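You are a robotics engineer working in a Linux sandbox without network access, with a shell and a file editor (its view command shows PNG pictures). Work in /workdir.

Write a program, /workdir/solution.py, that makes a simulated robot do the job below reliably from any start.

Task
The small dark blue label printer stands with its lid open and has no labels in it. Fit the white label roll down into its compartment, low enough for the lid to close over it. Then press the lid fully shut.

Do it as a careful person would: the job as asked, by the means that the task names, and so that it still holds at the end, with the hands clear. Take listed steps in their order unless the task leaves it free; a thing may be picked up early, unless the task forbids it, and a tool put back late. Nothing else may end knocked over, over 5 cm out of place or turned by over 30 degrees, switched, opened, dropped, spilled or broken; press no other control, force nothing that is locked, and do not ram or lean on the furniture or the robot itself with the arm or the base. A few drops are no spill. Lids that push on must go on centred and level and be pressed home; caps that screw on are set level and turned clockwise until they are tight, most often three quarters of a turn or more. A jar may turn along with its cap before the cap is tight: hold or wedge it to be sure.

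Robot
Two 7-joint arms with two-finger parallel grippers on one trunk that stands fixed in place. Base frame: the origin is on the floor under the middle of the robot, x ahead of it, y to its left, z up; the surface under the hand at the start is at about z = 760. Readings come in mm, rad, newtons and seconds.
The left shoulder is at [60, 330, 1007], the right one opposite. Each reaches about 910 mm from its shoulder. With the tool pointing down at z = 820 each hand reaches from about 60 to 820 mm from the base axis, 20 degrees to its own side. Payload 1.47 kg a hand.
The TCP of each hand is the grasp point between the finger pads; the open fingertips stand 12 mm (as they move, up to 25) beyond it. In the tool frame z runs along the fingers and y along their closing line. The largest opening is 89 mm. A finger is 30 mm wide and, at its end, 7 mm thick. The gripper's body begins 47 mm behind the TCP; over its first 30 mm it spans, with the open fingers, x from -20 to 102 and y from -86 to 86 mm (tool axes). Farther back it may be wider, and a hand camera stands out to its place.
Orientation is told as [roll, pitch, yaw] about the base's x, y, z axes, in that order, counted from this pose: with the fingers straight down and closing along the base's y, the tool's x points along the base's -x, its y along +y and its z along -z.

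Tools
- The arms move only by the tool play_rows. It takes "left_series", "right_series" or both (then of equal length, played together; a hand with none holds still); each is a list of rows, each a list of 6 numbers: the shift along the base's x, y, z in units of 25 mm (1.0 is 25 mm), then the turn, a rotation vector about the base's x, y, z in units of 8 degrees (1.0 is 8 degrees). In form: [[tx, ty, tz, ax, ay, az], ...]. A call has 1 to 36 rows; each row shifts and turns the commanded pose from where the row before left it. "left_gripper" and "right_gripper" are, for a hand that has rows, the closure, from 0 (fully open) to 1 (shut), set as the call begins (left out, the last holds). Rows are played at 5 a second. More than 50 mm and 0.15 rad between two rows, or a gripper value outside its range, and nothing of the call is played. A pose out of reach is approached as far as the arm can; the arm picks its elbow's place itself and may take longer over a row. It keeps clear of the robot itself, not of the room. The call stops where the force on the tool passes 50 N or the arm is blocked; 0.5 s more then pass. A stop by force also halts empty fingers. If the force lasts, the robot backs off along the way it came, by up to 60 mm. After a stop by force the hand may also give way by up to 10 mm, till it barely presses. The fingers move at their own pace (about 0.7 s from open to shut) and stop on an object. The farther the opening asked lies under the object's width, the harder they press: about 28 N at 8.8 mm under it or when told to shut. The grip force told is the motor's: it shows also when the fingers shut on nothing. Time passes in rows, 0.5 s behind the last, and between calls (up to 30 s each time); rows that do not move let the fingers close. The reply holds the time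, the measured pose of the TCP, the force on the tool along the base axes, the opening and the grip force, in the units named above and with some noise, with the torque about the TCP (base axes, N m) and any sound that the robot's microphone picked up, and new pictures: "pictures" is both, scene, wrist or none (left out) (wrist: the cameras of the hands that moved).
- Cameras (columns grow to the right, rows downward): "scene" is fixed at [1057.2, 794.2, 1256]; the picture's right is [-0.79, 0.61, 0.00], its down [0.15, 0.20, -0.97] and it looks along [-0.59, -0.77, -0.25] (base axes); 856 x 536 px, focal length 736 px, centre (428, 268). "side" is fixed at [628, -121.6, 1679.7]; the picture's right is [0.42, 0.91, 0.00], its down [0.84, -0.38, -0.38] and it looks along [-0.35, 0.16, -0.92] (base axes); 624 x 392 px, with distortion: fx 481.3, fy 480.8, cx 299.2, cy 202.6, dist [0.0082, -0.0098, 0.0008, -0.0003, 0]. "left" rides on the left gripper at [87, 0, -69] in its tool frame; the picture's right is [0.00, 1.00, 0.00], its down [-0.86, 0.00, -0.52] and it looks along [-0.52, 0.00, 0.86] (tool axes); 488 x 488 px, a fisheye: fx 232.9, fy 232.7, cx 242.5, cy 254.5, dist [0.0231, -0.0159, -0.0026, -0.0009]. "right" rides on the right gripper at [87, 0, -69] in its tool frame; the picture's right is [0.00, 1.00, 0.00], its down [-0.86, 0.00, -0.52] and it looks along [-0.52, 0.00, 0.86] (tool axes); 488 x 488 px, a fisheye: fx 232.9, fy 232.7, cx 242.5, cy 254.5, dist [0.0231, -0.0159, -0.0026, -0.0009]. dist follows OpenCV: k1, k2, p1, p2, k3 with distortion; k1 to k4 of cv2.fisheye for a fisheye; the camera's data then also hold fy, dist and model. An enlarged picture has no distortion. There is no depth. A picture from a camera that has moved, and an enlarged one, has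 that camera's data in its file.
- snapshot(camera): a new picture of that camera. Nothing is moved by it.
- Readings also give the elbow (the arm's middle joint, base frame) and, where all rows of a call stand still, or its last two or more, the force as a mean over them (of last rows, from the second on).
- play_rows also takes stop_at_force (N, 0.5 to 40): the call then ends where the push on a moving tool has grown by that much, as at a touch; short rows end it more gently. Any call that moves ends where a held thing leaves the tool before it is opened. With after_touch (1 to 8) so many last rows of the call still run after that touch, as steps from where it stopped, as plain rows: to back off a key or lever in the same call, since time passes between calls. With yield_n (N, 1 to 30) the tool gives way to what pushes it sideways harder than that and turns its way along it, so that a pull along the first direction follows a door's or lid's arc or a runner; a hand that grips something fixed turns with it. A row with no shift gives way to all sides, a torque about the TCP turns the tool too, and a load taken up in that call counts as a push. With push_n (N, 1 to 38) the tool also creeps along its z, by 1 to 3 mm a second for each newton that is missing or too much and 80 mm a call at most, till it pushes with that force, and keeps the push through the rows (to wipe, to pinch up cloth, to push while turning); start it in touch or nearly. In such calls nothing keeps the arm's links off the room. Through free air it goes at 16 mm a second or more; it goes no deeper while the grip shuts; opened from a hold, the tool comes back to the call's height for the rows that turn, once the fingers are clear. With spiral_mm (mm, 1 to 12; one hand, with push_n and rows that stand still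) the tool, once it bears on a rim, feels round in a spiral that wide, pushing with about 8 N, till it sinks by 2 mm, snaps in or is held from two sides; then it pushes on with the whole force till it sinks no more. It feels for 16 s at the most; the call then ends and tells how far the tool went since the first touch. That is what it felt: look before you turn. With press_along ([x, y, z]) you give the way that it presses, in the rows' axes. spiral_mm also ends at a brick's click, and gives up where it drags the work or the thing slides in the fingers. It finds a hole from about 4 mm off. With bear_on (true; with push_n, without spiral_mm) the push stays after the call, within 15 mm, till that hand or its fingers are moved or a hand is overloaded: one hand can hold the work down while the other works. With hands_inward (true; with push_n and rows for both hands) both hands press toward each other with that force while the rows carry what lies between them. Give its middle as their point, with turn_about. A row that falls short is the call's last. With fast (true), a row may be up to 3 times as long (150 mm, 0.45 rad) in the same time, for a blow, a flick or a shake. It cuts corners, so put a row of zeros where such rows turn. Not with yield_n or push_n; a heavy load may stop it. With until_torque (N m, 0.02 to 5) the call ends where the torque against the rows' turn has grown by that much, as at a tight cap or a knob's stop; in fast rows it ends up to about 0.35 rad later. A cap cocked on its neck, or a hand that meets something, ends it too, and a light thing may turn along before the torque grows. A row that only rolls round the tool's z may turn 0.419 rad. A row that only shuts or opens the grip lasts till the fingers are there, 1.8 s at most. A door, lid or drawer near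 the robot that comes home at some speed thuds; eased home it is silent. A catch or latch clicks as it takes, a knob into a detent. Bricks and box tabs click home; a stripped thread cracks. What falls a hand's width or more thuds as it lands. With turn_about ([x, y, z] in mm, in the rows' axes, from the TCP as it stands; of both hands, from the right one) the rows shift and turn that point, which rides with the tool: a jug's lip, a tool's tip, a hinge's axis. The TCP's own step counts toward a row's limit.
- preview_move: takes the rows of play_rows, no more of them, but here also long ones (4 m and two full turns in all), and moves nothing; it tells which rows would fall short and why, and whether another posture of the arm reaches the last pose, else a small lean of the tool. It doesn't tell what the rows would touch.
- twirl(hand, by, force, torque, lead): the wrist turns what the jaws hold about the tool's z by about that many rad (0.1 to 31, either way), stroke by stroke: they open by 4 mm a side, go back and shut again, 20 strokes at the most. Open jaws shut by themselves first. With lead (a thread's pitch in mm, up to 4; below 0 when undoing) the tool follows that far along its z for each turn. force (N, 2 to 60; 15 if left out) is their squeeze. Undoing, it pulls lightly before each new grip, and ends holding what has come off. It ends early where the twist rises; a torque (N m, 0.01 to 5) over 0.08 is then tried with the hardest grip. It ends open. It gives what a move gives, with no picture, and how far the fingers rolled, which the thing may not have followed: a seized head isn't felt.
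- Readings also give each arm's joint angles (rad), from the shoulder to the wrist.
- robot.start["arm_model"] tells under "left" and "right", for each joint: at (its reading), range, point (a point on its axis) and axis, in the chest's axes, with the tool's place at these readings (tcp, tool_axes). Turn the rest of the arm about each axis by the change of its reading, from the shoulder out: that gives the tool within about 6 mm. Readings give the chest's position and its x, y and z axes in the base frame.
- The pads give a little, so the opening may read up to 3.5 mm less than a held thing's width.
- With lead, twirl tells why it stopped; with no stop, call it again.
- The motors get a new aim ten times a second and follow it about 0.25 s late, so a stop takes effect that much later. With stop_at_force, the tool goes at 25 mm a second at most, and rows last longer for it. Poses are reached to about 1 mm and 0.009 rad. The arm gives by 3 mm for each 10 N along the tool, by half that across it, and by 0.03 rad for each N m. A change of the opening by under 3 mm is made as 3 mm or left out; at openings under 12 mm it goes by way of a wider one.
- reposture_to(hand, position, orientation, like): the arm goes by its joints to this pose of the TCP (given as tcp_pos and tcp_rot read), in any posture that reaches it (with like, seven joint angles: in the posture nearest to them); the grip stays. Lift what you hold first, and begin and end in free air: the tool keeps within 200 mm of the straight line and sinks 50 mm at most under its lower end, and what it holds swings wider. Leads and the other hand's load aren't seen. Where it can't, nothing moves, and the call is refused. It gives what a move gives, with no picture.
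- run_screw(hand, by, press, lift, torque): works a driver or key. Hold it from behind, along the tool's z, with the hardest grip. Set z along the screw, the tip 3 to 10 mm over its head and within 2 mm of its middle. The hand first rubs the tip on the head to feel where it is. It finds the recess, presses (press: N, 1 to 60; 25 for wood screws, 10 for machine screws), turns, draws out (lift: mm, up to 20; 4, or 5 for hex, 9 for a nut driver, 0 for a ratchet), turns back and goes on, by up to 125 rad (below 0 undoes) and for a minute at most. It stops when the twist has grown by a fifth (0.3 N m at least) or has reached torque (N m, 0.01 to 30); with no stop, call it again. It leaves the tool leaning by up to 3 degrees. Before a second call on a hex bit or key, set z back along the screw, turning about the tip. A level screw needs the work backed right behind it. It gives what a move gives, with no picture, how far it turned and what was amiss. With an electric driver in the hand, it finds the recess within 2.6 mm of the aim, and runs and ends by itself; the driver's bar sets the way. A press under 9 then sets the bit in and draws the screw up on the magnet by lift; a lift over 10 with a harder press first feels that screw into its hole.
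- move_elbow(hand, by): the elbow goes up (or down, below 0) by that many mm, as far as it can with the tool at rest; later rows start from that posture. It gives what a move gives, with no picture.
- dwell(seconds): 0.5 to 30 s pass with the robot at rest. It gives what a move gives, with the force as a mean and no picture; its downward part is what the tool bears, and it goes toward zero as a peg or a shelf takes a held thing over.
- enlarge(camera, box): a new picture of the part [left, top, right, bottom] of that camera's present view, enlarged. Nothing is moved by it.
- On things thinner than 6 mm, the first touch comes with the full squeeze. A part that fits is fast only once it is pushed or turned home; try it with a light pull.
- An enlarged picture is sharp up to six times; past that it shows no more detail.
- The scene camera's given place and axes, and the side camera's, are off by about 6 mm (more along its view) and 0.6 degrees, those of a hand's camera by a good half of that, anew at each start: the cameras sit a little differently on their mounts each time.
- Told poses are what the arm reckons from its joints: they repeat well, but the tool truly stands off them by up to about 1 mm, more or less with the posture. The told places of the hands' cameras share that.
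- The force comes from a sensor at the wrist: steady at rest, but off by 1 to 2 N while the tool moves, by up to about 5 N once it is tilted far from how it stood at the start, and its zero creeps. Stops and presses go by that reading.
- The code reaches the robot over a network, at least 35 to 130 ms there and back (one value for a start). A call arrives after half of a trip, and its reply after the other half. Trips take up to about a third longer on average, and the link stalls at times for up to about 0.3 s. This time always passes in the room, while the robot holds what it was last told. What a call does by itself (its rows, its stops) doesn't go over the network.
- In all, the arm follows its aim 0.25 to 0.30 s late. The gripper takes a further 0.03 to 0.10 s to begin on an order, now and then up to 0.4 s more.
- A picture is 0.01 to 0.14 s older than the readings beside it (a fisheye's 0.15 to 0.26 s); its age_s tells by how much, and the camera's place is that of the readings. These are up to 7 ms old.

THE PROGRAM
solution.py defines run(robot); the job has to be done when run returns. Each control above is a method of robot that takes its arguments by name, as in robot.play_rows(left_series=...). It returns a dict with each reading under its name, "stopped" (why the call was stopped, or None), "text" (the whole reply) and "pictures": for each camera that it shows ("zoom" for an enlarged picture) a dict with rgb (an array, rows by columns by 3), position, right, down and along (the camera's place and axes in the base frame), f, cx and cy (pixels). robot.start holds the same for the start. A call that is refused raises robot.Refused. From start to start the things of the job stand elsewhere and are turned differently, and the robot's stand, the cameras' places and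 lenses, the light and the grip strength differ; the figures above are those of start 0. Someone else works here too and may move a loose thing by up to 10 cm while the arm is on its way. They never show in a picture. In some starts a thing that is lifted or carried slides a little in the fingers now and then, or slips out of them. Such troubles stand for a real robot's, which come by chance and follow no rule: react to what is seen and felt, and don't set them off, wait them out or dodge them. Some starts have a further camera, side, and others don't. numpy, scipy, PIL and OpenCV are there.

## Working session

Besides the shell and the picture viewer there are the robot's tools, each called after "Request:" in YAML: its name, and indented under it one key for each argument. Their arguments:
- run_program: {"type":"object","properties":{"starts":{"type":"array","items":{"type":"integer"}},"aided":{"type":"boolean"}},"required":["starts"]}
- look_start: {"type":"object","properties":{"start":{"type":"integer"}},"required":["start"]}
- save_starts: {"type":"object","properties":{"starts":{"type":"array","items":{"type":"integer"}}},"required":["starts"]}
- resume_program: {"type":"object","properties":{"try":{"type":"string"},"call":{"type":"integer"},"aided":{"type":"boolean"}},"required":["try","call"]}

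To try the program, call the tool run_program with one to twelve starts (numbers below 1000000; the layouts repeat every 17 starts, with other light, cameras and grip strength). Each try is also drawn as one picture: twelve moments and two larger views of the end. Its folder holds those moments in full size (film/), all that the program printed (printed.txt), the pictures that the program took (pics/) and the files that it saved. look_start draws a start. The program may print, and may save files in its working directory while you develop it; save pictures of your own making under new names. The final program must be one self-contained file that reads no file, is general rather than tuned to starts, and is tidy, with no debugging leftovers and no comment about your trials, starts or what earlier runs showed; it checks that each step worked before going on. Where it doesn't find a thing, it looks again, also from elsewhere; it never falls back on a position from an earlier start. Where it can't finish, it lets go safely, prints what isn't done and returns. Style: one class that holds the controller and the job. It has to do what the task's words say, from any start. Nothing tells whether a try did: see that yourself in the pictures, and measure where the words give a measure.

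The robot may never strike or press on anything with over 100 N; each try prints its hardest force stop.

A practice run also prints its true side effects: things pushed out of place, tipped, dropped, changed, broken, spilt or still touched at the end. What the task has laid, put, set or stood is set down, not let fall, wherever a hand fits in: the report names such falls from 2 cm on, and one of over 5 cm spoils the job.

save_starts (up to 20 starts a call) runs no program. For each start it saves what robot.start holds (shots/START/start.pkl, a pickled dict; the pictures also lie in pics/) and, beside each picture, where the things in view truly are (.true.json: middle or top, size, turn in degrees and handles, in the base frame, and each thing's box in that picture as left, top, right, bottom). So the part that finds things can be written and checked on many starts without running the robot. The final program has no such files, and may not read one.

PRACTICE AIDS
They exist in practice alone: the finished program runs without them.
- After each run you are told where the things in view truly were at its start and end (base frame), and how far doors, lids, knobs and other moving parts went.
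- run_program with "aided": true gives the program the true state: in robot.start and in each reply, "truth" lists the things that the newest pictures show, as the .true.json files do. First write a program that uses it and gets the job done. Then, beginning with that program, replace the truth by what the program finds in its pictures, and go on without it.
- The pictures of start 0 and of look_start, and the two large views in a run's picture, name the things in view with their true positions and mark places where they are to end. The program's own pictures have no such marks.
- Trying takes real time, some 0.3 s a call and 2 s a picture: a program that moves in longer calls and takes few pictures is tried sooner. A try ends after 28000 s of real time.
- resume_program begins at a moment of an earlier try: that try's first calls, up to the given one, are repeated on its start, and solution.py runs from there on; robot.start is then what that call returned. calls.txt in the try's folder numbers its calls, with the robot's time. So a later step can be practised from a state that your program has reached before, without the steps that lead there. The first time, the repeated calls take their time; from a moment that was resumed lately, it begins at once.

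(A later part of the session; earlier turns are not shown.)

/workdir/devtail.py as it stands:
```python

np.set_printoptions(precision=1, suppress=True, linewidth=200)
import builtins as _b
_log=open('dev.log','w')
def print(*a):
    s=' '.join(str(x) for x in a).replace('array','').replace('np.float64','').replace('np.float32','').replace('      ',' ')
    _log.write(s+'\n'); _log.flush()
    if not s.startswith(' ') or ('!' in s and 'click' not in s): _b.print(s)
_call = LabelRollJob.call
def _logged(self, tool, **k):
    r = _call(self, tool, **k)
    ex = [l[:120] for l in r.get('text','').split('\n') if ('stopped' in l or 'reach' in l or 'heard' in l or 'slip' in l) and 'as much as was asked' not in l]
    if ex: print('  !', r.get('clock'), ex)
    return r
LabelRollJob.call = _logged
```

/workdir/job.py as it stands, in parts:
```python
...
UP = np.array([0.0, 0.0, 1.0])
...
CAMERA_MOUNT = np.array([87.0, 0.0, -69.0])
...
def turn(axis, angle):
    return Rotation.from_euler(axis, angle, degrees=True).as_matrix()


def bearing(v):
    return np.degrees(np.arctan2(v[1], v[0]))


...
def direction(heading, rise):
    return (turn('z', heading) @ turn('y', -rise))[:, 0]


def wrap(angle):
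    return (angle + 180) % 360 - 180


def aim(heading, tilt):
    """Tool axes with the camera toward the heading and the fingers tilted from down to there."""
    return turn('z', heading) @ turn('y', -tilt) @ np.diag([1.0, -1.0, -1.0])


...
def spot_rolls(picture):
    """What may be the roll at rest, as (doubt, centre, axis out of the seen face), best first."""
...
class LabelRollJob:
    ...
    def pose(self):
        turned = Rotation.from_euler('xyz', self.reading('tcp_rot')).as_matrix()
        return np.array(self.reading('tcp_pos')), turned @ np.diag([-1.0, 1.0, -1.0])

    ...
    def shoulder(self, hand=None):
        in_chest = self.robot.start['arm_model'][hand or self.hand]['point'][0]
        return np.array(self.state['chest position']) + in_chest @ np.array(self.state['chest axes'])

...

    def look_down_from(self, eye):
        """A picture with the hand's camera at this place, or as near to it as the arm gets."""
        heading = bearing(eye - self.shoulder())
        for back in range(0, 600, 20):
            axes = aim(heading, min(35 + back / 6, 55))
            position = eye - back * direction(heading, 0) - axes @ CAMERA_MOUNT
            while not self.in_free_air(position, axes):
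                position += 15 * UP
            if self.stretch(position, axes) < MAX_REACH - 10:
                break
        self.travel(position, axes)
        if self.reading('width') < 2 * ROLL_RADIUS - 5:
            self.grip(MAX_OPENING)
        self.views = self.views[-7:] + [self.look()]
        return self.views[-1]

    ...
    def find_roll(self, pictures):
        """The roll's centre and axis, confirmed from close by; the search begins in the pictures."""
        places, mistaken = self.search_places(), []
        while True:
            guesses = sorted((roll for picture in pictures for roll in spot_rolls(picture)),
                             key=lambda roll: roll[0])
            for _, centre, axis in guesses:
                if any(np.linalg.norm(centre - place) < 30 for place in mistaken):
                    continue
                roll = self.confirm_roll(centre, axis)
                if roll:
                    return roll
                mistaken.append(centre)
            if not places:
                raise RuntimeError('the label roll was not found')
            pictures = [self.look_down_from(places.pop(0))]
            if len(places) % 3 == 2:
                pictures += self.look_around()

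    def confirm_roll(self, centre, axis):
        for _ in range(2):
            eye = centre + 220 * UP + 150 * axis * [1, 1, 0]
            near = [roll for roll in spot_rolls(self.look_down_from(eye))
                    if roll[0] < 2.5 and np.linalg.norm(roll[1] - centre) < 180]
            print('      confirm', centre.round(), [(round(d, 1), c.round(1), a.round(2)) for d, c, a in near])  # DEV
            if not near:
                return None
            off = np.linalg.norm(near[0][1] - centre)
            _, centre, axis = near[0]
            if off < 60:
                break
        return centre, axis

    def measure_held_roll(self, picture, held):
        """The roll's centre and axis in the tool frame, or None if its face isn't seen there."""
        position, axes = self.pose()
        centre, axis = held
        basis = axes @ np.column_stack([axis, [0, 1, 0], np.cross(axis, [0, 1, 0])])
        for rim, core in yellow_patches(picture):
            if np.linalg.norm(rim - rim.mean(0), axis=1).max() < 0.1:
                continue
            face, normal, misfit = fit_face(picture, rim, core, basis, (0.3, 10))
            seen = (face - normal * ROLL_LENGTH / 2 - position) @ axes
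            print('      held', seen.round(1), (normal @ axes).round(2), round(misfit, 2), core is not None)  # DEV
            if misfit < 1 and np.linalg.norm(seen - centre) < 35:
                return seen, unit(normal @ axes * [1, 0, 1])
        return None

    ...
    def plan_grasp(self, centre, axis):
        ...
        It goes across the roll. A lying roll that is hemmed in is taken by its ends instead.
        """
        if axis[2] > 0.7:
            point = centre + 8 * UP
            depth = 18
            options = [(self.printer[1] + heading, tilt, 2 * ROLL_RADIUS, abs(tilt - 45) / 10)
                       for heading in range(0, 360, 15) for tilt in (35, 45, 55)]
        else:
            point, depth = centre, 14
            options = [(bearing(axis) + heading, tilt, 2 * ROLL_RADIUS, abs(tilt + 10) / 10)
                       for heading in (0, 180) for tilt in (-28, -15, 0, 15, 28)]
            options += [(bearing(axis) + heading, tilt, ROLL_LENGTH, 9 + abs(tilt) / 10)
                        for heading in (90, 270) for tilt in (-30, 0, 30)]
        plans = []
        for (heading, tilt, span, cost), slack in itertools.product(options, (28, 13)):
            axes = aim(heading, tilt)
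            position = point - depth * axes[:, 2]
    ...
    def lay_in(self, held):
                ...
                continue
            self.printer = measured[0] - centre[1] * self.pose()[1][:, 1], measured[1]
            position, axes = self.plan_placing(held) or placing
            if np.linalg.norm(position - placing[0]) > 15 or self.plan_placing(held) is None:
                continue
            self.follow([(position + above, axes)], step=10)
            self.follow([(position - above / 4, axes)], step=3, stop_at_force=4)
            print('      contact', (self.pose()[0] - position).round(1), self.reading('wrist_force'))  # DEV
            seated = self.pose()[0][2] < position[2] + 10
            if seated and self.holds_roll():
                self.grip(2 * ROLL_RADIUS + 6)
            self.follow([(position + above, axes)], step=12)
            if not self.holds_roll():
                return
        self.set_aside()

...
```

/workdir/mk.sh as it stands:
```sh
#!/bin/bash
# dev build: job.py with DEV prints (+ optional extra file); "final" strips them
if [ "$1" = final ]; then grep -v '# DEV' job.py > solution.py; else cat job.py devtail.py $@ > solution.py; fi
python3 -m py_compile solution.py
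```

```bash
cd /workdir && for s in 4 6 9; do echo == $s; cut -c1-220 runs/014_start$s/dev.log | tail -n +7; ls runs/014_start$s/pics | grep png | tr '\n' ' '; done; cat mont.py
```

```text
== 4
 near [632.9 191.1 789.2] [(([632.8, 191.1, 789.1]), ([-0.,  0.,  1.]))]
 held [-5.1  0.7 23.2] [ 0.7 -0.  -0.7] 0.2 True
put 46.3 [536.0, 17.0, 784.0] tilt 90 yaw -179.0
 fit_printer [513.8 -77.4 762.7] -0.1 [(0.81), (0.89)]
 bay 0 0 
 confirm [538.  26. 779.] []
Not done: the roll is not loaded and the lid is not shut (the label roll was not found).
000_left.png 000_right.png 000_scene.png 000_side.png 005_left.png 009_left.png 014_left.png 019_left.png 027_scene.png 028_side.png 032_left.png 036_left.png 039_left.png 040_scene.png 041_side.png 045_left.png 048_left.png 052_left.png 053_scene.png 054_side.png 058_left.png 062_left.png == 6
 near [669.6 193.4 787.5] [(([669.7, 193. , 787.1]), ([0., 0., 1.]))]
 held [-5.7 -0.5 23.6] [ 0.7 -0.  -0.7] 0.19 True
put 41.8 [475.0, 185.0, 784.0] tilt 90 yaw -89.0
nudged 58.2 [476.0, 220.0, 784.0] tilt 90 yaw -90.0
 fit_printer [460.3 -29.6 758.5] -0.1 [(0.9), (1.0)]
 bay 0 0 
 confirm [481. 217. 784.] [((2.3), ([477.8, 219.3, 790. ]), ([ 1., -0.,  0.]))]
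found 72.4 [478. 219. 790.] [ 1. -0.  0.]
 grasp cost 9.7 left [478. 219. 804.] -90 0 85.0
after lay_in 93.5 [510.0, 110.0, 784.0] tilt 90 yaw -26.0
 fit_printer [460.2 -29.5 758.6] -0.1 [(0.85), (1.0)]
 bay 0 0 
 confirm [515. 108. 784.] []
Not done: the roll is not loaded and the lid is not shut (the label roll was not found).
000_left.png 000_right.png 000_scene.png 000_side.png 005_left.png 009_left.png 014_left.png 019_left.png 027_scene.png 028_side.png 036_scene.png 037_side.png 042_left.png 045_left.png 046_scene.png 047_side.png 050_left.png 064_scene.png 065_side.png 068_left.png 072_left.png 073_scene.png 074_side.png 077_left.png 081_left.png 085_left.png 088_left.png 089_scene.png 090_side.png 093_left.png 097_left.png == 9
 near [649.9 138.1 787.1] [(([649.7, 138.2, 786.4]), ([-0.,  0.,  1.]))]
 held [-5.4  0.4 24. ] [ 0.7 -0.  -0.7] 0.18 True
put 44.4 [479.0, 146.0, 784.0] tilt 90 yaw -91.0
nudged 65.4 [420.0, 146.0, 784.0] tilt 90 yaw -91.0
 fit_printer [513.7 -24.2 758.5] -0.1 [(0.89), (1.0)]
 bay 0 0 
 confirm [400. 160. 784.] [((1.9), ([421.5, 151.5, 787.3]), ([ 1., -0.,  0.]))]
found 82.2 [421. 151. 787.] [ 1. -0.  0.]
 grasp cost 9.5 left [421. 151. 801.] -90 0 85.0
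 fit_printer [513.4 -24.  758.9] -0.1 [(0.94), (1.0)]
 bay 0 0 
 confirm [400. 160. 784.] [((1.7), ([421.4, 151.9, 787. ]), ([ 1., -0.,  0.]))]
found 106.4 [421. 152. 787.] [ 1. -0.  0.]
 grasp cost 40.2 left [428. 152. 799.] 0 -28 60.4
 near [421.4 151.9 787. ] [(([420.2, 150.3, 787.4]), ([ 1., -0.,  0.]))]
 fit_printer [513.7 -24.2 758.8] -0.1 [(0.82), (1.0)]
 bay 0 0 
 confirm [400. 160. 784.] []
  ! 146.6 ['left hand out of reach, approached as far as the arm can: row 7 (row 7: joint 4 at its end (1 is at the shoulder); short']
 confirm [474. 152. 785.] []
  ! 156.9 ['left hand out of reach, approached as far as the arm can: row 6 (row 6: joint 1 at its end (1 is at the shoulder); short']
Not done: the roll is not loaded and the lid is not shut (the label roll was not found).
000_left.png 000_right.png 000_scene.png 000_side.png 005_left.png 009_left.png 014_left.png 019_left.png 027_scene.png 028_side.png 036_scene.png 037_side.png 042_left.png 046_left.png 047_scene.png 048_side.png 051_left.png 062_left.png 065_left.png 066_scene.png 067_side.png 070_left.png 075_left.png 083_left.png 086_left.png 087_scene.png 088_side.png 091_left.png 095_left.png 098_left.png 102_left.png 106_left.png 107_scene.png 108_side.png 111_left.png 115_left.png import sys,cv2,numpy as np
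def mont(ims,cols,out,scale=1):
    h=max(i.shape[0] for i in ims);w=max(i.shape[1] for i in ims)
    rows=(len(ims)+cols-1)//cols
    M=np.zeros((rows*h,cols*w,3),np.uint8)
    for k,i in enumerate(ims):
        M[k//cols*h:k//cols*h+i.shape[0],k%cols*w:k%cols*w+i.shape[1]]=i
    if scale!=1: M=cv2.resize(M,None,fx=scale,fy=scale,interpolation=cv2.INTER_AREA if scale<1 else cv2.INTER_CUBIC)
    cv2.imwrite(out,M)
if __name__=='__main__':
    mont([cv2.imread(f) for f in sys.argv[4:]],int(sys.argv[2]),sys.argv[1],float(sys.argv[3]))
```

```bash
cd /workdir && python3 mont.py tmp/a.png 3 1 runs/014_start4/pics/{032,036,039}_left.png runs/014_start6/pics/{068,072,077}_left.png
```

```text
(no output)
```

View /workdir/tmp/a.png

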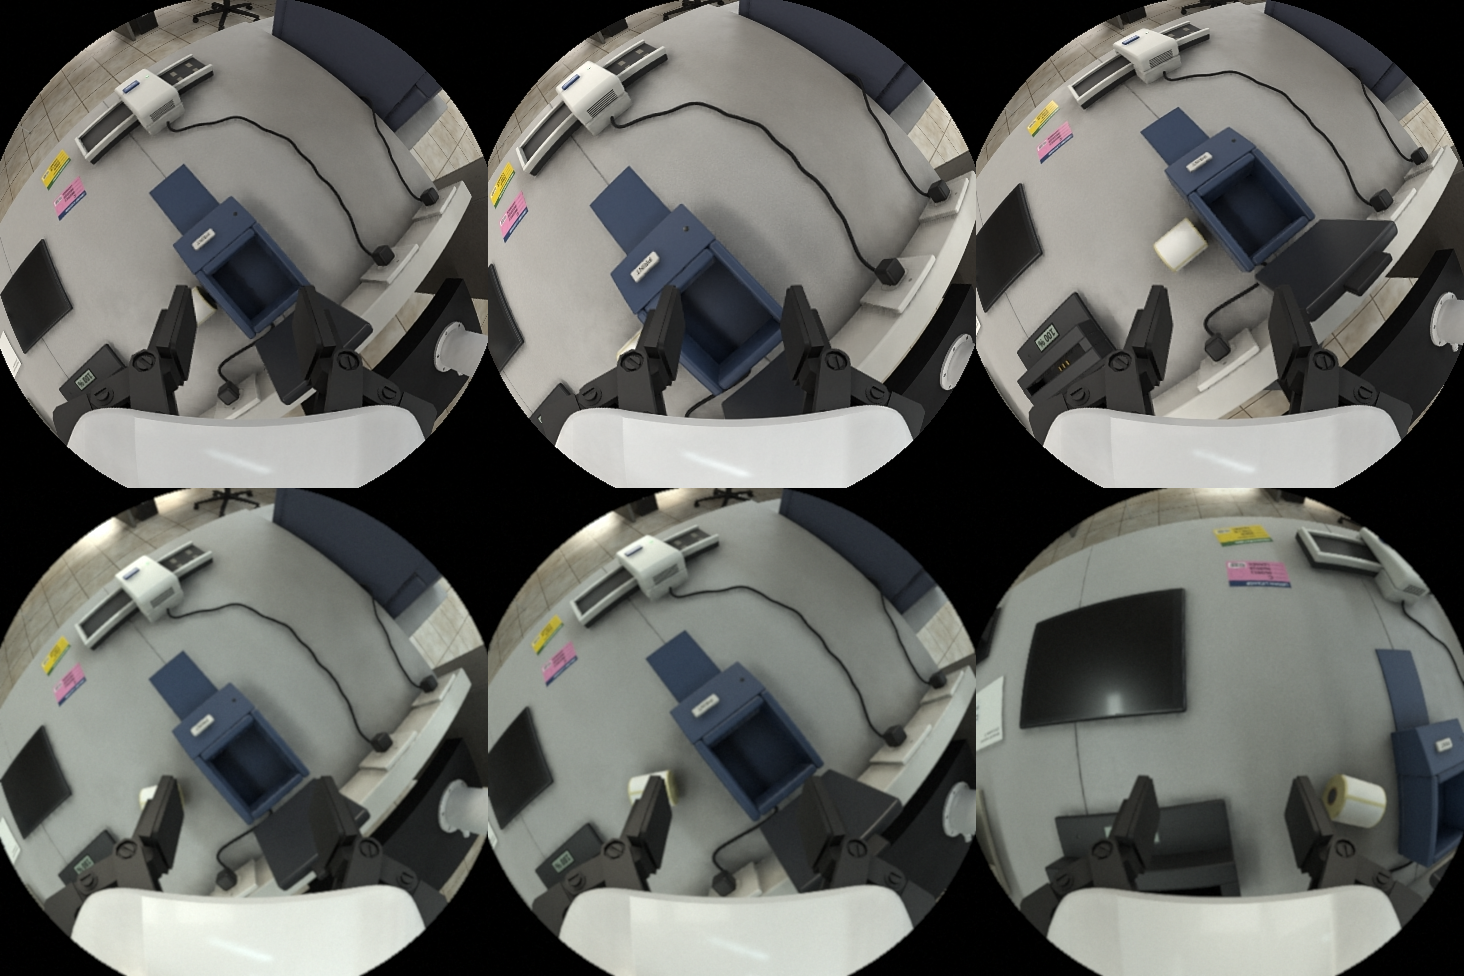

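```bash
cd /workdir && for s in 13 3 11; do echo == $s; cut -c1-200 runs/014_start$s/dev.log | tail -n +8; done
```

```text
== 13
 held [-5.4 -1.5 25. ] [ 0.7 -0.  -0.7] 0.17 True
  ! 35.4 ['left hand out of reach, approached as far as the arm can: row 12 (row 12: the arm is stretched; short by 19.0 mm and 0.0']
  ! 36.4 ['left hand out of reach, approached as far as the arm can: row 2 (row 2: the arm is stretched; short by 5.0 mm and 0.017 ']
  ! 38.7 ['left hand out of reach, approached as far as the arm can: row 1 (row 1: the arm is stretched; short by 9.0 mm and 0.0 ra']
put 38.7 [705.0, -14.0, 784.0] tilt 90 yaw -85.0
 fit_printer [516.6 -77.1 758.6] -0.0 [(0.71), (0.92)]
 bay 0 0 
 confirm [710. -12. 782.] [((1.4), ([709.9, -11.3, 782.1]), ([-1. , -0.1,  0. ]))]
found 48.2 [710. -11. 782.] [-1.  -0.1  0. ]
 grasp cost 2.7 left [706. -12. 796.] 5 15 75.4
 held [-4.4  0.6 10.5] [ 1.  -0.   0.2] 0.64 True
 held [-8.  -5.4  6.7] [0.9 0.  0.3] 2.29 True
 fit_printer [517.8 -77.5 758. ] -0.2 [(0.85), (0.56)]
 contact [ 0.7 -0.1 14.2] [-0.8, 0.0, -0.3]
 held [-8.4 -5.4  6.8] [ 0.9 -0.   0.3] 2.31 True
 fit_printer [517.8 -77.6 757.9] -0.1 [(0.86), (0.55)]
 contact [-0.4 -0.5 13.3] [-2.7, 0.9, 1.1]
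 held [-8.3 -5.3  7. ] [ 0.9 -0.   0.3] 2.19 True
 fit_printer [517.9 -78.4 758. ] 0.1 [(0.86), (0.54)]
 contact [ 1.2  0.2 14.6] [-1.1, 0.7, 0.4]
 held [-8.1 -5.3  7. ] [0.9 0.  0.3] 2.29 True
 fit_printer [518.  -73.3 757.8] -1.4 [(0.79), (0.5)]
 contact [ 1.   0.  14.8] [-0.6, 0.3, -0.1]
 held [-8.4 -5.3  6.5] [ 0.9 -0.   0.3] 2.38 True
 fit_printer [518.  -74.7 757.9] -1.1 [(0.86), (0.56)]
 contact [ 0.9 -0.3 14.4] [-0.8, 0.8, -0.1]
 held [-8.3 -5.3  7. ] [ 0.9 -0.   0.3] 2.32 True
 fit_printer [518.  -74.6 757.6] -1.1 [(0.82), (0.55)]
 contact [ 1.6  0.4 15.6] [-2.0, 0.3, -0.9]
after lay_in 138.3 [569.0, 64.0, 784.0] tilt 90 yaw -118.0
 fit_printer [517.3 -77.  758.4] -0.2 [(0.78), (1.0)]
 bay 0 0 
 confirm [563.  57. 784.] [((1.7), ([573.6,  65.6, 786.1]), ([ 0.9, -0.5,  0. ]))]
found 151.2 [574.  66. 786.] [ 0.9 -0.5  0. ]
 grasp cost 0.5 left [577.  64. 800.] -27 -15 75.4
 near [573.6  65.6 786.1] [(([571.2,  66.4, 786.4]), ([ 0.9, -0.5,  0. ]))]
 held [-0.9 -0.  16.4] [ 1.   0.  -0.3] 0.54 True
 held [-3.2 -0.6 15.5] [ 1.   0.  -0.2] 0.49 True
 fit_printer [513.7 -82.3 760.5] -0.4 [(0.83), (0.76)]
 contact [-0.9 -0.3  4.9] [-1.7, -0.3, 0.5]
after lay_in 181.0 [507.0, -81.0, 799.0] tilt 90 yaw -1.0
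 fit_printer [517.6 -77.2 758.6] -0.3 [(0.77), (1.0)]
 bay 546 30 [ 0.   7.1 70. ]
 lid touch [ 1.2 -0.4  3.6] False
  ! 210.9 ['heard: click']
 lid push [ 2.5 -1.  -1.9] True
 lamp 68
Done: the roll lies in its bay and the lid is latched.
== 3
 held [-4.7  0.6 23.6] [ 0.7 -0.  -0.7] 0.2 True
  ! 34.0 ['left hand out of reach, approached as far as the arm can: row 12 (row 12: the arm is stretched; short by 17.0 mm and 0.0']
  ! 35.5 ['left hand out of reach, approached as far as the arm can: row 4 (row 4: the arm is stretched; short by 4.0 mm and 0.017 ']
  ! 37.8 ['left hand out of reach, approached as far as the arm can: row 1 (row 1: the arm is stretched; short by 9.0 mm and 0.0 ra']
put 37.8 [627.0, 27.0, 784.0] tilt 90 yaw 85.0
nudged 55.0 [625.0, -19.0, 784.0] tilt 90 yaw -91.0
 fit_printer [ 566.2 -127.9  761.7] 0.0 [(0.92), (0.92)]
 bay 0 0 
 confirm [631. -17. 783.] [((1.1), ([631.2, -16.3, 783.5]), ([-1.,  0.,  0.]))]
found 70.6 [631. -16. 783.] [-1.  0.  0.]
 grasp cost 9.4 left [631. -16. 797.] -91 0 85.0
after lay_in 91.2 [618.0, 12.0, 784.0] tilt 90 yaw -30.0
 fit_printer [ 566.1 -128.1  761.7] 0.0 [(0.94), (1.0)]
 bay 0 0 
 confirm [622.  14. 783.] []
 confirm [648.  62. 784.] [((1.6), ([622.2,  15.1, 782.2]), ([-0.5, -0.9,  0. ]))]
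found 116.1 [622.  15. 782.] [-0.5 -0.9  0. ]
 grasp cost 1.4 left [624.  18. 796.] 60 -15 75.4
 near [622.2  15.1 782.2] [(([620.7,  12.8, 787.6]), ([0.5, 0.9, 0. ]))]
 held [-0.4 -0.5 15.3] [ 1.  -0.  -0.2] 0.61 True
 held [-0.9  1.1 14.5] [ 1.   0.  -0.2] 0.53 True
 fit_printer [ 565.5 -129.6  762.3] -0.1 [(0.93), (0.81)]
 contact [-0.8 -0.8  3.9] [-2.0, 0.7, 0.3]
after lay_in 145.8 [556.0, -132.0, 799.0] tilt 90 yaw -1.0
 fit_printer [ 566.4 -128.   761.6] -0.1 [(0.79), (1.0)]
 bay 565 46 [-1.5  1.7 70. ]
  ! 178.2 ['heard: click']
 lid touch [ 0.5  0.  -1.8] True
 lid push [ 2.5  0.2 -3.5] False
 lamp 109
Done: the roll lies in its bay and the lid is latched.
== 11
 fit_printer [511.9 -81.9 763.2] -0.1 [(0.97), (1.0)]
 bay 0 0 
 confirm [715.  83. 789.] [((0.4), ([714.6,  83.3, 789.8]), ([-0.,  0.,  1.]))]
found 32.8 [715.  83. 790.] [-0.  0.  1.]
 grasp cost 0.0 left [702.  87. 811.] -15 45 75.4
 near [714.6  83.3 789.8] [(([713.8,  83.2, 789.9]), ([-0.,  0.,  1.]))]
 held [-4.2 -0.4 23.6] [ 0.7 -0.  -0.7] 0.17 True
 held [-5.9 -0.7 26.1] [ 0.6  0.  -0.8] 0.48 True
 fit_printer [512.1 -82.  763.2] -0.1 [(0.79), (0.72)]
 fit_printer [512.7 -82.3 761.8] 0.0 [(0.48), (0.8)]
 held [-8.3 -0.7 30.3] [ 0.6 -0.  -0.8] 0.54 True
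 fit_printer [512.3 -79.3 763. ] -0.1 [(0.84), (0.84)]
 contact [-0.4 -0.2 -5.2] [-0.7, -0.1, -0.2]
after lay_in 81.5 [508.0, -76.0, 799.0] tilt 90 yaw 177.0
 fit_printer [511.9 -82.  763.4] -0.0 [(0.79), (1.0)]
 bay 556 61 [-4.9  5.6 70. ]
 lid touch [ 0.5 -0.1  2. ] False
  ! 111.4 ['heard: click']
 lid push [ 2.7 -1.2 -3.5] True
 lamp 118
Done: the roll lies in its bay and the lid is latched.
```

```bash
cd /workdir && python3 - <<'EOF'
s=open('job.py').read()
def rep(a,b):
    global s
    assert s.count(a)==1,a
    s=s.replace(a,b)
rep('''    def look_down_from(self, eye):
        """A picture with the hand's camera at this place, or as near to it as the arm gets."""
        heading = bearing(eye - self.shoulder())
        for back in range(0, 600, 20):
            axes = aim(heading, min(35 + back / 6, 55))
            position = eye - back * direction(heading, 0) - axes @ CAMERA_MOUNT
''','''    def look_down_from(self, eye, facing=None):
        """A picture with the hand's camera at this place, or as near to it as the arm gets."""
        outward = bearing(eye - self.shoulder())
        twist = 0 if facing is None else np.clip(wrap(facing - outward), -90, 90)
        for back in range(0, 600, 20):
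            axes = turn('z', outward) @ turn('y', -min(back / 6, 20)) @ aim(twist, 35)
            position = eye - back * direction(outward, 0) - axes @ CAMERA_MOUNT
''')
a=s.index('    def confirm_roll'); b=s.index('    def measure_held_roll')
s=s[:a]+'''    def confirm_roll(self, centre, axis, again=True):
        """Look for the roll from close by, for a lying one from either end; None if it isn't there."""
        above = centre + 220 * UP
        views = [(above, None)] if axis[2] > 0.7 else \\
            [(above - 150 * end, bearing(end)) for end in (axis, -axis)]
        views.sort(key=lambda view: abs(np.linalg.norm(view[0] - self.shoulder()) - 420))
        for view in views:
            for doubt, *roll in spot_rolls(self.look_down_from(*view)):
                off = np.linalg.norm(roll[0] - centre)
                print('      confirm', centre.round(), round(doubt, 1), roll[0].round(1), roll[1].round(2))  # DEV
                if doubt < 3 and off < 180:
                    return self.confirm_roll(*roll, again=False) if again and off > 60 else roll
        return None

'''+s[b:]
rep('''                if any(np.linalg.norm(centre - place) < 30 for place in mistaken):
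''','''                if any(np.linalg.norm(centre - c) < 30 and abs(axis @ a) > 0.9 for c, a in mistaken):
''')
rep("mistaken.append(centre)","mistaken.append((centre, axis))")
rep("seated = self.pose()[0][2] < position[2] + 10","seated = self.pose()[0][2] < position[2] + 17")
rep("point, depth = centre, 14","point, depth = centre, 16")
open('job.py','w').write(s)
EOF
cat > tmp/scen.py <<'EOF'
SCEN={4:[('put',20,92,28,90,-30)],
      6:[('put',10,215,28,0,-30),('nudge',0,36)],
      10:[('put',60,-130,28,-40,-30)],
      14:[('put',20,150,28,50,-30)],
      7:[('put',190,0,28,-50,-30)],
      2:[('slip',.25)]}
EOF
./mk.sh fault.py tmp/scen.py
```

```text
(no output)
```

Request:
run_program:
  starts: [4,6,10,14,7,2]
  aided: true

```text
start 4: the program ran to its end; ended at 241 s after 159 calls; force stops 0; side effects: none; picture: runs/015_start4/film.png
truly, at the start (base frame, mm): label roll middle [632.0, 190.0, 788.0], turned 97.0 degrees; label printer roll bay top [513.0, -80.0, 775.0], turned 90.0 degrees; label printer cover middle [427.0, -80.0, 887.0], turned to 105.0 degrees (shut 0.0, open 105.0); mail time stamp middle [540.0, 650.0, 830.0], turned 90.0 degrees; mail time stamp plug middle [395.0, 730.0, 805.0], turned 90.0 degrees; mail time stamp cord middle [425.0, 704.0, 770.0]; tablet dock plug middle [395.0, 430.0, 805.0], turned 90.0 degrees; card scanner plug middle [395.0, -260.0, 805.0], turned 90.0 degrees; tablet dock cord middle [438.0, 392.0, 767.0]; label printer plug middle [395.0, 60.0, 805.0], turned 90.0 degrees; label printer print key middle [598.0, -65.0, 823.0], slid to -0.0 (shut 0.0, open 2.0); label printer middle [598.0, -80.0, 795.0], turned 90.0 degrees; label printer cord middle [431.0, 5.0, 768.0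]; letter middle [750.0, 630.0, 762.0], turned 93.0 degrees
truly, at the end (base frame, mm): label roll middle [533.0, 16.0, 784.0], turned -179.0 degrees; label printer roll bay top [513.0, -80.0, 775.0], turned 90.0 degrees; label printer cover middle [427.0, -80.0, 887.0], turned to 105.0 degrees (shut 0.0, open 105.0); label printer print key middle [598.0, -65.0, 823.0], slid to -0.0 (shut 0.0, open 2.0); label printer middle [598.0, -80.0, 795.0], turned 90.0 degrees; label printer cord middle [431.0, 5.0, 768.0]; label printer plug middle [395.0, 60.0, 805.0], turned 90.0 degrees; tablet dock middle [530.0, 300.0, 787.0], turned 90.0 degrees; tablet dock contact pins middle [510.0, 300.0, 774.0], slid to -0.0 (shut 0.0, open 3.0); card scanner cord middle [637.0, -252.0, 764.0]; card scanner plug middle [395.0, -260.0, 805.0], turned 90.0 degrees; expired licence middle [870.0, 100.0, 760.0], turned 85.0 degrees; copier plug middle [395.0, -430.0, 805.0], turned 90.0 degrees; tablet dock cord middle [438.0, 392.0, 767.0]; claims tablet middle [780.0, 330.0, 765.0], turned 174.0 degrees; card scanner middle [903.0, -140.0, 796.0], turned 90.0 degrees
truly, parts that move: label printer cover turns from 0 (shut) to 105 (open) degrees: 105 at the start, 105 to 105 on the way, 105 at the end; label printer print key slides from 0 (shut) to 2 (open) mm: -0 at the start, -0 to -0 on the way, -0 at the end; tablet dock contact pins slides from 0 (shut) to 3 (open) mm: -0 at the start, -0 to -0 on the way, -0 at the end; card scanner scan key slides from 0 (shut) to 2 (open) mm: -0 at the start, -0 to -0 on the way, -0 at the end
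layout 4 [('put', 20, 92, 28, 90, -30)]
found 20.9 [633. 191. 789.] [0. 0. 1.]
put 47.3 [533.0, 16.0, 784.0] tilt 90 yaw -179.0
found 59.8 [534.  19. 786.] [-0.  1.  0.]
found 75.5 [534.  19. 786.] [-0.  1.  0.]
found 110.8 [535.  19. 787.] [-0.  1.  0.]
found 130.6 [534.  19. 786.] [-0.  1.  0.]
found 165.5 [534.  19. 787.] [-0.  1.  0.]
found 181.2 [534.  19. 787.] [-0.  1.  0.]
found 197.1 [534.  19. 786.] [-0.  1.  0.]
found 217.0 [534.  19. 790.] [-0.  1.  0.]
found 236.0 [534.  19. 789.] [-0.  1.  0.]
Not done: the roll is not loaded and the lid is not shut (the label roll could not be laid into its bay).

start 6: the program ran to its end; ended at 178 s after 95 calls; force stops 0; side effects: none; picture: runs/015_start6/film.png
truly, at the start (base frame, mm): label roll middle [671.0, 194.0, 788.0], turned -138.0 degrees; label printer roll bay top [463.0, -30.0, 775.0], turned 90.0 degrees; label printer cover middle [377.0, -30.0, 887.0], turned to 105.0 degrees (shut 0.0, open 105.0); label printer plug middle [345.0, 110.0, 805.0], turned 90.0 degrees; card scanner plug middle [345.0, -210.0, 805.0], turned 90.0 degrees; label printer cord middle [381.0, 55.0, 768.0]; tablet dock middle [480.0, 350.0, 787.0], turned 90.0 degrees; tablet dock contact pins middle [460.0, 350.0, 774.0], slid to -0.0 (shut 0.0, open 3.0); label printer print key middle [548.0, -15.0, 823.0], slid to -0.0 (shut 0.0, open 2.0); label printer middle [548.0, -30.0, 795.0], turned 90.0 degrees; tablet dock plug middle [345.0, 480.0, 805.0], turned 90.0 degrees; copier plug middle [345.0, -380.0, 805.0], turned 90.0 degrees
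truly, at the end (base frame, mm): label roll middle [461.0, -31.0, 799.0], turned -1.0 degrees; label printer roll bay top [463.0, -30.0, 775.0], turned 90.0 degrees; label printer cover middle [462.0, -30.0, 842.0], turned to -0.0 degrees (shut 0.0, open 105.0); label printer print key middle [548.0, -15.0, 823.0], slid to -0.0 (shut 0.0, open 2.0); label printer middle [548.0, -30.0, 795.0], turned 90.0 degrees; label printer cord middle [381.0, 55.0, 768.0]; label printer plug middle [345.0, 110.0, 805.0], turned 90.0 degrees; card scanner cord middle [587.0, -202.0, 764.0]; card scanner plug middle [345.0, -210.0, 805.0], turned 90.0 degrees; copier plug middle [345.0, -380.0, 805.0], turned 90.0 degrees; card scanner middle [853.0, -90.0, 796.0], turned 90.0 degrees; card scanner scan key middle [878.0, -88.0, 823.0], slid to -0.0 (shut 0.0, open 2.0); expired licence middle [820.0, 150.0, 760.0], turned 85.0 degrees; tablet dock middle [480.0, 350.0, 787.0], turned 90.0 degrees; copier cord middle [490.0, -422.0, 767.0]; banded bundle of forms middle [100.0, -670.0, 992.0], turned 90.0 degrees
truly, parts that move: label printer cover turns from 0 (shut) to 105 (open) degrees: 105 at the start, -0 to 105 on the way, -0 at the end; tablet dock contact pins slides from 0 (shut) to 3 (open) mm: -0 at the start, -0 to -0 on the way, -0 at the end; label printer print key slides from 0 (shut) to 2 (open) mm: -0 at the start, -0 to -0 on the way, -0 at the end; card scanner scan key slides from 0 (shut) to 2 (open) mm: -0 at the start, -0 to -0 on the way, -0 at the end
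layout 6 [('put', 10, 215, 28, 0, -30), ('nudge', 0, 36)]
found 18.0 [669. 193. 787.] [-0. -0.  1.]
put 42.4 [477.0, 185.0, 784.0] tilt 90 yaw -89.0
nudged 58.5 [477.0, 221.0, 784.0] tilt 90 yaw -90.0
found 74.6 [476. 221. 785.] [-1. -0.  0.]
after lay_in 96.6 [513.0, 109.0, 784.0] tilt 90 yaw -26.0
found 110.6 [510. 110. 784.] [0.4 0.9 0. ]
after lay_in 141.2 [461.0, -31.0, 799.0] tilt 90 yaw -1.0
Done: the roll lies in its bay and the lid is latched.

start 10: the program ran to its end; ended at 122 s after 63 calls; force stops 0; side effects: none; picture: runs/015_start10/film.png
truly, at the start (base frame, mm): label roll middle [584.0, 132.0, 788.0], turned -21.0 degrees; label printer roll bay top [463.0, -30.0, 775.0], turned 90.0 degrees; label printer cover middle [377.0, -30.0, 887.0], turned to 105.0 degrees (shut 0.0, open 105.0); card scanner plug middle [345.0, -210.0, 805.0], turned 90.0 degrees; label printer plug middle [345.0, 110.0, 805.0], turned 90.0 degrees; label printer print key middle [548.0, -15.0, 823.0], slid to -0.0 (shut 0.0, open 2.0); label printer middle [547.0, -30.0, 795.0], turned 90.0 degrees; label printer cord middle [381.0, 55.0, 768.0]; copier plug middle [345.0, -380.0, 805.0], turned 90.0 degrees; card scanner cord middle [587.0, -202.0, 764.0]; tablet dock middle [480.0, 350.0, 787.0], turned 90.0 degrees; tablet dock contact pins middle [460.0, 350.0, 774.0], slid to -0.0 (shut 0.0, open 3.0)
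truly, at the end (base frame, mm): label roll middle [458.0, -23.0, 799.0], turned 178.0 degrees; label printer roll bay top [463.0, -30.0, 775.0], turned 90.0 degrees; label printer cover middle [462.0, -30.0, 842.0], turned to -0.0 degrees (shut 0.0, open 105.0); label printer print key middle [548.0, -15.0, 823.0], slid to -0.0 (shut 0.0, open 2.0); label printer middle [548.0, -30.0, 795.0], turned 90.0 degrees; label printer cord middle [381.0, 55.0, 768.0]; card scanner cord middle [587.0, -202.0, 764.0]; label printer plug middle [345.0, 110.0, 805.0], turned 90.0 degrees; card scanner plug middle [345.0, -210.0, 805.0], turned 90.0 degrees; copier plug middle [345.0, -380.0, 805.0], turned 90.0 degrees; card scanner middle [852.0, -90.0, 796.0], turned 90.0 degrees; card scanner scan key middle [878.0, -88.0, 823.0], slid to -0.0 (shut 0.0, open 2.0); expired licence middle [820.0, 150.0, 760.0], turned 85.0 degrees; copier cord middle [490.0, -423.0, 767.0]; tablet dock middle [480.0, 350.0, 787.0], turned 90.0 degrees; banded bundle of forms middle [100.0, -670.0, 992.0], turned 90.0 degrees
truly, parts that move: label printer cover turns from 0 (shut) to 105 (open) degrees: 105 at the start, -0 to 105 on the way, -0 at the end; label printer print key slides from 0 (shut) to 2 (open) mm: -0 at the start, -0 to -0 on the way, -0 at the end; tablet dock contact pins slides from 0 (shut) to 3 (open) mm: -0 at the start, -0 to -0 on the way, -0 at the end; card scanner scan key slides from 0 (shut) to 2 (open) mm: -0 at the start, -0 to -0 on the way, -0 at the end
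layout 10 [('put', 60, -130, 28, -40, -30)]
found 18.0 [583. 126. 794.] [0. 0. 1.]
  ! 35.0 ['left hand out of reach, approached as far as the arm can: row 13 (row 13: the arm is stretched; short by 5.0 mm and 0.01']
  ! 36.6 ['left hand out of reach, approached as far as the arm can: row 4 (row 4: the arm is stretched; short by 5.0 mm and 0.017 ']
  ! 38.9 ['left hand out of reach, approached as far as the arm can: row 1 (row 1: the arm is stretched; short by 9.0 mm and 0.0 ra']
put 38.9 [597.0, -144.0, 789.0] tilt 180 yaw 68.0
found 48.4 [ 594. -149.  794.] [ 0. -0.  1.]
after lay_in 83.4 [458.0, -23.0, 799.0] tilt 90 yaw 178.0
Done: the roll lies in its bay and the lid is latched.

start 14: the program ran to its end; ended at 127 s after 65 calls; force stops 0; side effects: none; picture: runs/015_start14/film.png
truly, at the start (base frame, mm): label roll middle [602.0, 65.0, 788.0], turned -81.0 degrees; label printer roll bay top [513.0, -80.0, 775.0], turned 90.0 degrees; label printer cover middle [427.0, -80.0, 887.0], turned to 105.0 degrees (shut 0.0, open 105.0); card scanner plug middle [395.0, -260.0, 805.0], turned 90.0 degrees; label printer plug middle [395.0, 60.0, 805.0], turned 90.0 degrees; label printer middle [598.0, -80.0, 795.0], turned 90.0 degrees; label printer print key middle [598.0, -65.0, 823.0], slid to -0.0 (shut 0.0, open 2.0); label printer cord middle [431.0, 5.0, 768.0]; copier plug middle [395.0, -430.0, 805.0], turned 90.0 degrees
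truly, at the end (base frame, mm): label roll middle [507.0, -81.0, 799.0], turned 0.0 degrees; label printer cover middle [512.0, -80.0, 842.0], turned to -0.0 degrees (shut 0.0, open 105.0); label printer print key middle [598.0, -65.0, 823.0], slid to -0.0 (shut 0.0, open 2.0); label printer middle [598.0, -80.0, 795.0], turned 90.0 degrees; label printer cord middle [431.0, 5.0, 768.0]; label printer plug middle [395.0, 60.0, 805.0], turned 90.0 degrees; card scanner cord middle [637.0, -252.0, 764.0]; card scanner plug middle [395.0, -260.0, 805.0], turned 90.0 degrees; copier plug middle [395.0, -430.0, 805.0], turned 90.0 degrees; card scanner middle [903.0, -140.0, 796.0], turned 90.0 degrees; card scanner scan key middle [928.0, -138.0, 823.0], slid to -0.0 (shut 0.0, open 2.0); expired licence middle [870.0, 100.0, 760.0], turned 85.0 degrees; tablet dock middle [530.0, 300.0, 787.0], turned 90.0 degrees; copier cord middle [540.0, -472.0, 767.0]; banded bundle of forms middle [150.0, -720.0, 992.0], turned 90.0 degrees
truly, parts that move: label printer cover turns from 0 (shut) to 105 (open) degrees: 105 at the start, -0 to 105 on the way, -0 at the end; label printer print key slides from 0 (shut) to 2 (open) mm: -0 at the start, -0 to -0 on the way, -0 at the end; tablet dock contact pins slides from 0 (shut) to 3 (open) mm: -0 at the start, -0 to -0 on the way, -0 at the end; card scanner scan key slides from 0 (shut) to 2 (open) mm: -0 at the start, -0 to -0 on the way, -0 at the end
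layout 14 [('put', 20, 150, 28, 50, -30)]
found 17.8 [603.  68. 790.] [0. 0. 1.]
put 44.9 [535.0, 74.0, 784.0] tilt 90 yaw -38.0
found 61.8 [536.  79. 783.] [-0.6 -0.8  0. ]
after lay_in 90.0 [507.0, -81.0, 799.0] tilt 90 yaw 0.0
Done: the roll lies in its bay and the lid is latched.

start 7: the program ran to its end; ended at 111 s after 58 calls; force stops 0; side effects: none; picture: runs/015_start7/film.png
truly, at the start (base frame, mm): label roll middle [515.0, 165.0, 788.0], turned 0.0 degrees; label printer roll bay top [463.0, -30.0, 775.0], turned 90.0 degrees; label printer cover middle [377.0, -30.0, 887.0], turned to 105.0 degrees (shut 0.0, open 105.0); card scanner plug middle [345.0, -210.0, 805.0], turned 90.0 degrees; label printer plug middle [345.0, 110.0, 805.0], turned 90.0 degrees; label printer print key middle [548.0, -15.0, 823.0], slid to -0.0 (shut 0.0, open 2.0); label printer middle [547.0, -30.0, 795.0], turned 90.0 degrees; label printer cord middle [381.0, 55.0, 768.0]; copier plug middle [345.0, -380.0, 805.0], turned 90.0 degrees; tablet dock middle [480.0, 350.0, 787.0], turned 90.0 degrees; tablet dock contact pins middle [460.0, 350.0, 774.0], slid to -0.0 (shut 0.0, open 3.0); card scanner cord middle [587.0, -202.0, 764.0]
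truly, at the end (base frame, mm): label roll middle [455.0, -26.0, 799.0], turned -1.0 degrees; label printer cover middle [462.0, -30.0, 842.0], turned to -0.0 degrees (shut 0.0, open 105.0); label printer print key middle [548.0, -15.0, 823.0], slid to -0.0 (shut 0.0, open 2.0); label printer middle [548.0, -30.0, 795.0], turned 90.0 degrees; label printer cord middle [381.0, 55.0, 768.0]; card scanner cord middle [587.0, -202.0, 764.0]; label printer plug middle [345.0, 110.0, 805.0], turned 90.0 degrees; card scanner plug middle [345.0, -210.0, 805.0], turned 90.0 degrees; copier plug middle [345.0, -380.0, 805.0], turned 90.0 degrees; card scanner middle [852.0, -90.0, 796.0], turned 90.0 degrees; card scanner scan key middle [878.0, -88.0, 823.0], slid to -0.0 (shut 0.0, open 2.0); expired licence middle [820.0, 150.0, 760.0], turned 85.0 degrees; tablet dock middle [480.0, 350.0, 787.0], turned 90.0 degrees; copier cord middle [490.0, -423.0, 767.0]; tablet dock contact pins middle [460.0, 350.0, 774.0], slid to -0.0 (shut 0.0, open 3.0); banded bundle of forms middle [100.0, -670.0, 992.0], turned 90.0 degrees
truly, parts that move: label printer cover turns from 0 (shut) to 105 (open) degrees: 105 at the start, -0 to 105 on the way, -0 at the end; label printer print key slides from 0 (shut) to 2 (open) mm: -0 at the start, -0 to -0 on the way, -0 at the end; tablet dock contact pins slides from 0 (shut) to 3 (open) mm: -0 at the start, -0 to -0 on the way, -0 at the end; card scanner scan key slides from 0 (shut) to 2 (open) mm: -0 at the start, -0 to -0 on the way, -0 at the end
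layout 7 [('put', 190, 0, 28, -50, -30)]
found 17.6 [519. 163. 791.] [0. 0. 1.]
  ! 34.4 ['left hand out of reach, approached as far as the arm can: row 16 (row 16: the arm is stretched; short by 16.0 mm and 0.0']
  ! 36.0 ['left hand out of reach, approached as far as the arm can: row 5 (row 5: the arm is stretched; short by 5.0 mm and 0.017 ']
  ! 38.2 ['left hand out of reach, approached as far as the arm can: row 1 (row 1: the arm is stretched; short by 8.0 mm and 0.0 ra']
put 38.2 [706.0, 68.0, 784.0] tilt 90 yaw 50.0
found 47.8 [710.  62. 785.] [-0.8  0.7  0. ]
after lay_in 75.1 [455.0, -26.0, 799.0] tilt 90 yaw -1.0
Done: the roll lies in its bay and the lid is latched.

start 2: the program ran to its end; ended at 126 s after 65 calls; force stops 0; side effects: none; picture: runs/015_start2/film.png
truly, at the start (base frame, mm): label roll middle [824.0, 130.0, 789.0], turned -171.0 degrees; label printer roll bay top [513.0, -80.0, 775.0], turned 90.0 degrees; label printer cover middle [427.0, -80.0, 887.0], turned to 105.0 degrees (shut 0.0, open 105.0); mail time stamp middle [540.0, 650.0, 830.0], turned 90.0 degrees; mail time stamp plug middle [395.0, 730.0, 805.0], turned 90.0 degrees; mail time stamp trip lever middle [507.0, 650.0, 781.0], slid to -0.0 (shut 0.0, open 6.0); mail time stamp cord middle [425.0, 704.0, 770.0]; card scanner plug middle [395.0, -260.0, 805.0], turned 90.0 degrees; tablet dock plug middle [395.0, 430.0, 805.0], turned 90.0 degrees; label printer plug middle [395.0, 60.0, 805.0], turned 90.0 degrees; label printer print key middle [598.0, -65.0, 823.0], slid to -0.0 (shut 0.0, open 2.0); label printer middle [598.0, -80.0, 795.0], turned 90.0 degrees; label printer cord middle [431.0, 5.0, 768.0]; tablet dock cord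 middle [438.0, 392.0, 767.0]; copier plug middle [395.0, -430.0, 805.0], turned 90.0 degrees; letter middle [750.0, 630.0, 762.0], turned 93.0 degrees
truly, at the end (base frame, mm): label printer cover middle [512.0, -80.0, 842.0], turned to -0.0 degrees (shut 0.0, open 105.0); label printer print key middle [598.0, -65.0, 823.0], slid to -0.0 (shut 0.0, open 2.0); label printer middle [598.0, -80.0, 795.0], turned 90.0 degrees; label printer cord middle [431.0, 5.0, 768.0]; label printer plug middle [395.0, 60.0, 805.0], turned 90.0 degrees; card scanner cord middle [637.0, -252.0, 764.0]; card scanner plug middle [395.0, -260.0, 805.0], turned 90.0 degrees; copier plug middle [395.0, -430.0, 805.0], turned 90.0 degrees; card scanner middle [903.0, -140.0, 796.0], turned 90.0 degrees; card scanner scan key middle [928.0, -138.0, 823.0], slid to -0.0 (shut 0.0, open 2.0); expired licence middle [870.0, 101.0, 760.0], turned 85.0 degrees; tablet dock middle [530.0, 300.0, 787.0], turned 90.0 degrees; copier cord middle [540.0, -472.0, 767.0]; left credenza top drawer middle [773.0, -300.0, 615.0], slid to 0.0 (shut 0.0, open 503.0); middle credenza top drawer middle [773.0, 140.0, 615.0], slid to 0.0 (shut 0.0, open 503.0); banded bundle of forms middle [150.0, -720.0, 992.0], turned 90.0 degrees
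truly, parts that move: label printer cover turns from 0 (shut) to 105 (open) degrees: 105 at the start, -0 to 105 on the way, -0 at the end; mail time stamp trip lever slides from 0 (shut) to 6 (open) mm: -0 at the start, -0 to -0 on the way, -0 at the end; label printer print key slides from 0 (shut) to 2 (open) mm: -0 at the start, -0 to -0 on the way, -0 at the end; middle credenza top drawer slides from 0 (shut) to 503 (open) mm: 0 at the start, 0 to 0 on the way, 0 at the end; card scanner scan key slides from 0 (shut) to 2 (open) mm: -0 at the start, -0 to -0 on the way, -0 at the end; left credenza top drawer slides from 0 (shut) to 503 (open) mm: 0 at the start, 0 to 0 on the way, 0 at the end
layout 2 [('slip', 0.25)]
found 20.4 [822. 131. 787.] [-0.  0.  1.]
drop at [796. 126. 908.]
  ! 35.9 ['heard: thud']
fell 37.5 [806.0, 114.0, 788.0] tilt 0 yaw -162.0
after lay_in 37.5 [806.0, 114.0, 788.0] tilt 0 yaw -162.0
found 56.4 [805. 115. 788.] [-0.  0.  1.]
after lay_in 87.6 [509.0, -77.0, 799.0] tilt 90 yaw -1.0
Done: the roll lies in its bay and the lid is latched.
```

```bash
cd /workdir && for s in 4; do echo == $s; cut -c1-200 runs/015_start$s/dev.log | tail -n +9 | grep -v -e '^ bay' -e fit_printer; done; ls runs/015_start4/pics | grep png | tr '\n' ' '
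```

```text
== 4
put 47.3 [533.0, 16.0, 784.0] tilt 90 yaw -179.0
 confirm [536.  25. 779.] 1.8 [534.3  18.6 786. ] [-0.  1.  0.]
found 59.8 [534.  19. 786.] [-0.  1.  0.]
 grasp cost 1.6 left [534.  19. 802.] -89 0 75.4
 near [534.3  18.6 786. ] []
 confirm [536.  24. 780.] 1.9 [534.3  18.9 786.4] [-0.  1.  0.]
found 75.5 [534.  19. 786.] [-0.  1.  0.]
 grasp cost 1.4 left [534.  19. 802.] -89 0 75.4
 near [534.3  18.9 786.4] []
 confirm [534.  16. 784.] 1.8 [534.5  18.8 787.2] [-0.  1.  0.]
found 110.8 [535.  19. 787.] [-0.  1.  0.]
 grasp cost 1.4 left [535.  19. 803.] -89 0 75.4
 near [534.5  18.8 787.2] []
 confirm [572.  16. 782.] 1.8 [534.4  18.6 786.1] [-0.  1.  0.]
found 130.6 [534.  19. 786.] [-0.  1.  0.]
 grasp cost 1.5 left [534.  19. 802.] -89 0 75.4
 near [534.4  18.6 786.1] []
 confirm [534.  16. 784.] 1.9 [534.3  18.7 787. ] [-0.  1.  0.]
found 165.5 [534.  19. 787.] [-0.  1.  0.]
 grasp cost 1.4 left [534.  19. 803.] -89 0 75.4
 near [534.3  18.7 787. ] []
 confirm [536.  25. 777.] 1.8 [534.1  18.8 786.5] [-0.  1.  0.]
found 181.2 [534.  19. 787.] [-0.  1.  0.]
 grasp cost 1.4 left [534.  19. 803.] -89 0 75.4
 near [534.1  18.8 786.5] []
 confirm [536.  25. 778.] 1.8 [534.2  18.7 786.3] [-0.  1.  0.]
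found 197.1 [534.  19. 786.] [-0.  1.  0.]
 grasp cost 1.8 left [534.  19. 802.] -89 0 75.4
 near [534.2  18.7 786.3] []
 confirm [535. -39. 783.] 1.4 [534.3  18.7 789.6] [-0.  1.  0.]
found 217.0 [534.  19. 790.] [-0.  1.  0.]
 grasp cost 1.4 left [534.  19. 806.] -89 0 75.4
 near [534.3  18.7 789.6] []
 confirm [539. -39. 783.] 1.9 [534.3  18.9 788.5] [-0.  1.  0.]
found 236.0 [534.  19. 789.] [-0.  1.  0.]
 grasp cost 1.4 left [534.  19. 805.] -89 0 75.4
 near [534.3  18.9 788.5] []
Not done: the roll is not loaded and the lid is not shut (the label roll could not be laid into its bay).
000_left.png 000_right.png 000_scene.png 000_side.png 005_left.png 009_left.png 014_left.png 019_left.png 027_scene.png 028_side.png 032_left.png 036_left.png 041_left.png 045_left.png 049_left.png 054_left.png 057_left.png 061_left.png 062_scene.png 063_side.png 066_left.png 070_left.png 074_left.png 075_scene.png 076_side.png 080_left.png 084_left.png 088_left.png 091_left.png 092_scene.png 093_side.png 096_left.png 101_left.png 105_left.png 108_left.png 109_scene.png 110_side.png 113_left.png 117_left.png 120_left.png 121_scene.png 122_side.png 125_left.png 130_left.png 133_left.png 137_left.png 141_left.png 145_left.png 148_left.png 153_left.png 156_left.png 159_left.png 160_scene.png 161_side.png 164_left.png 168_left.png 172_left.png 175_left.png 176_scene.png 177_side.png 180_left.png 184_left.png 
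```

```bash
cd /workdir && python3 mont.py tmp/a.png 2 1.3 runs/015_start4/pics/{036,041}_left.png
```

```text
(no output)
```

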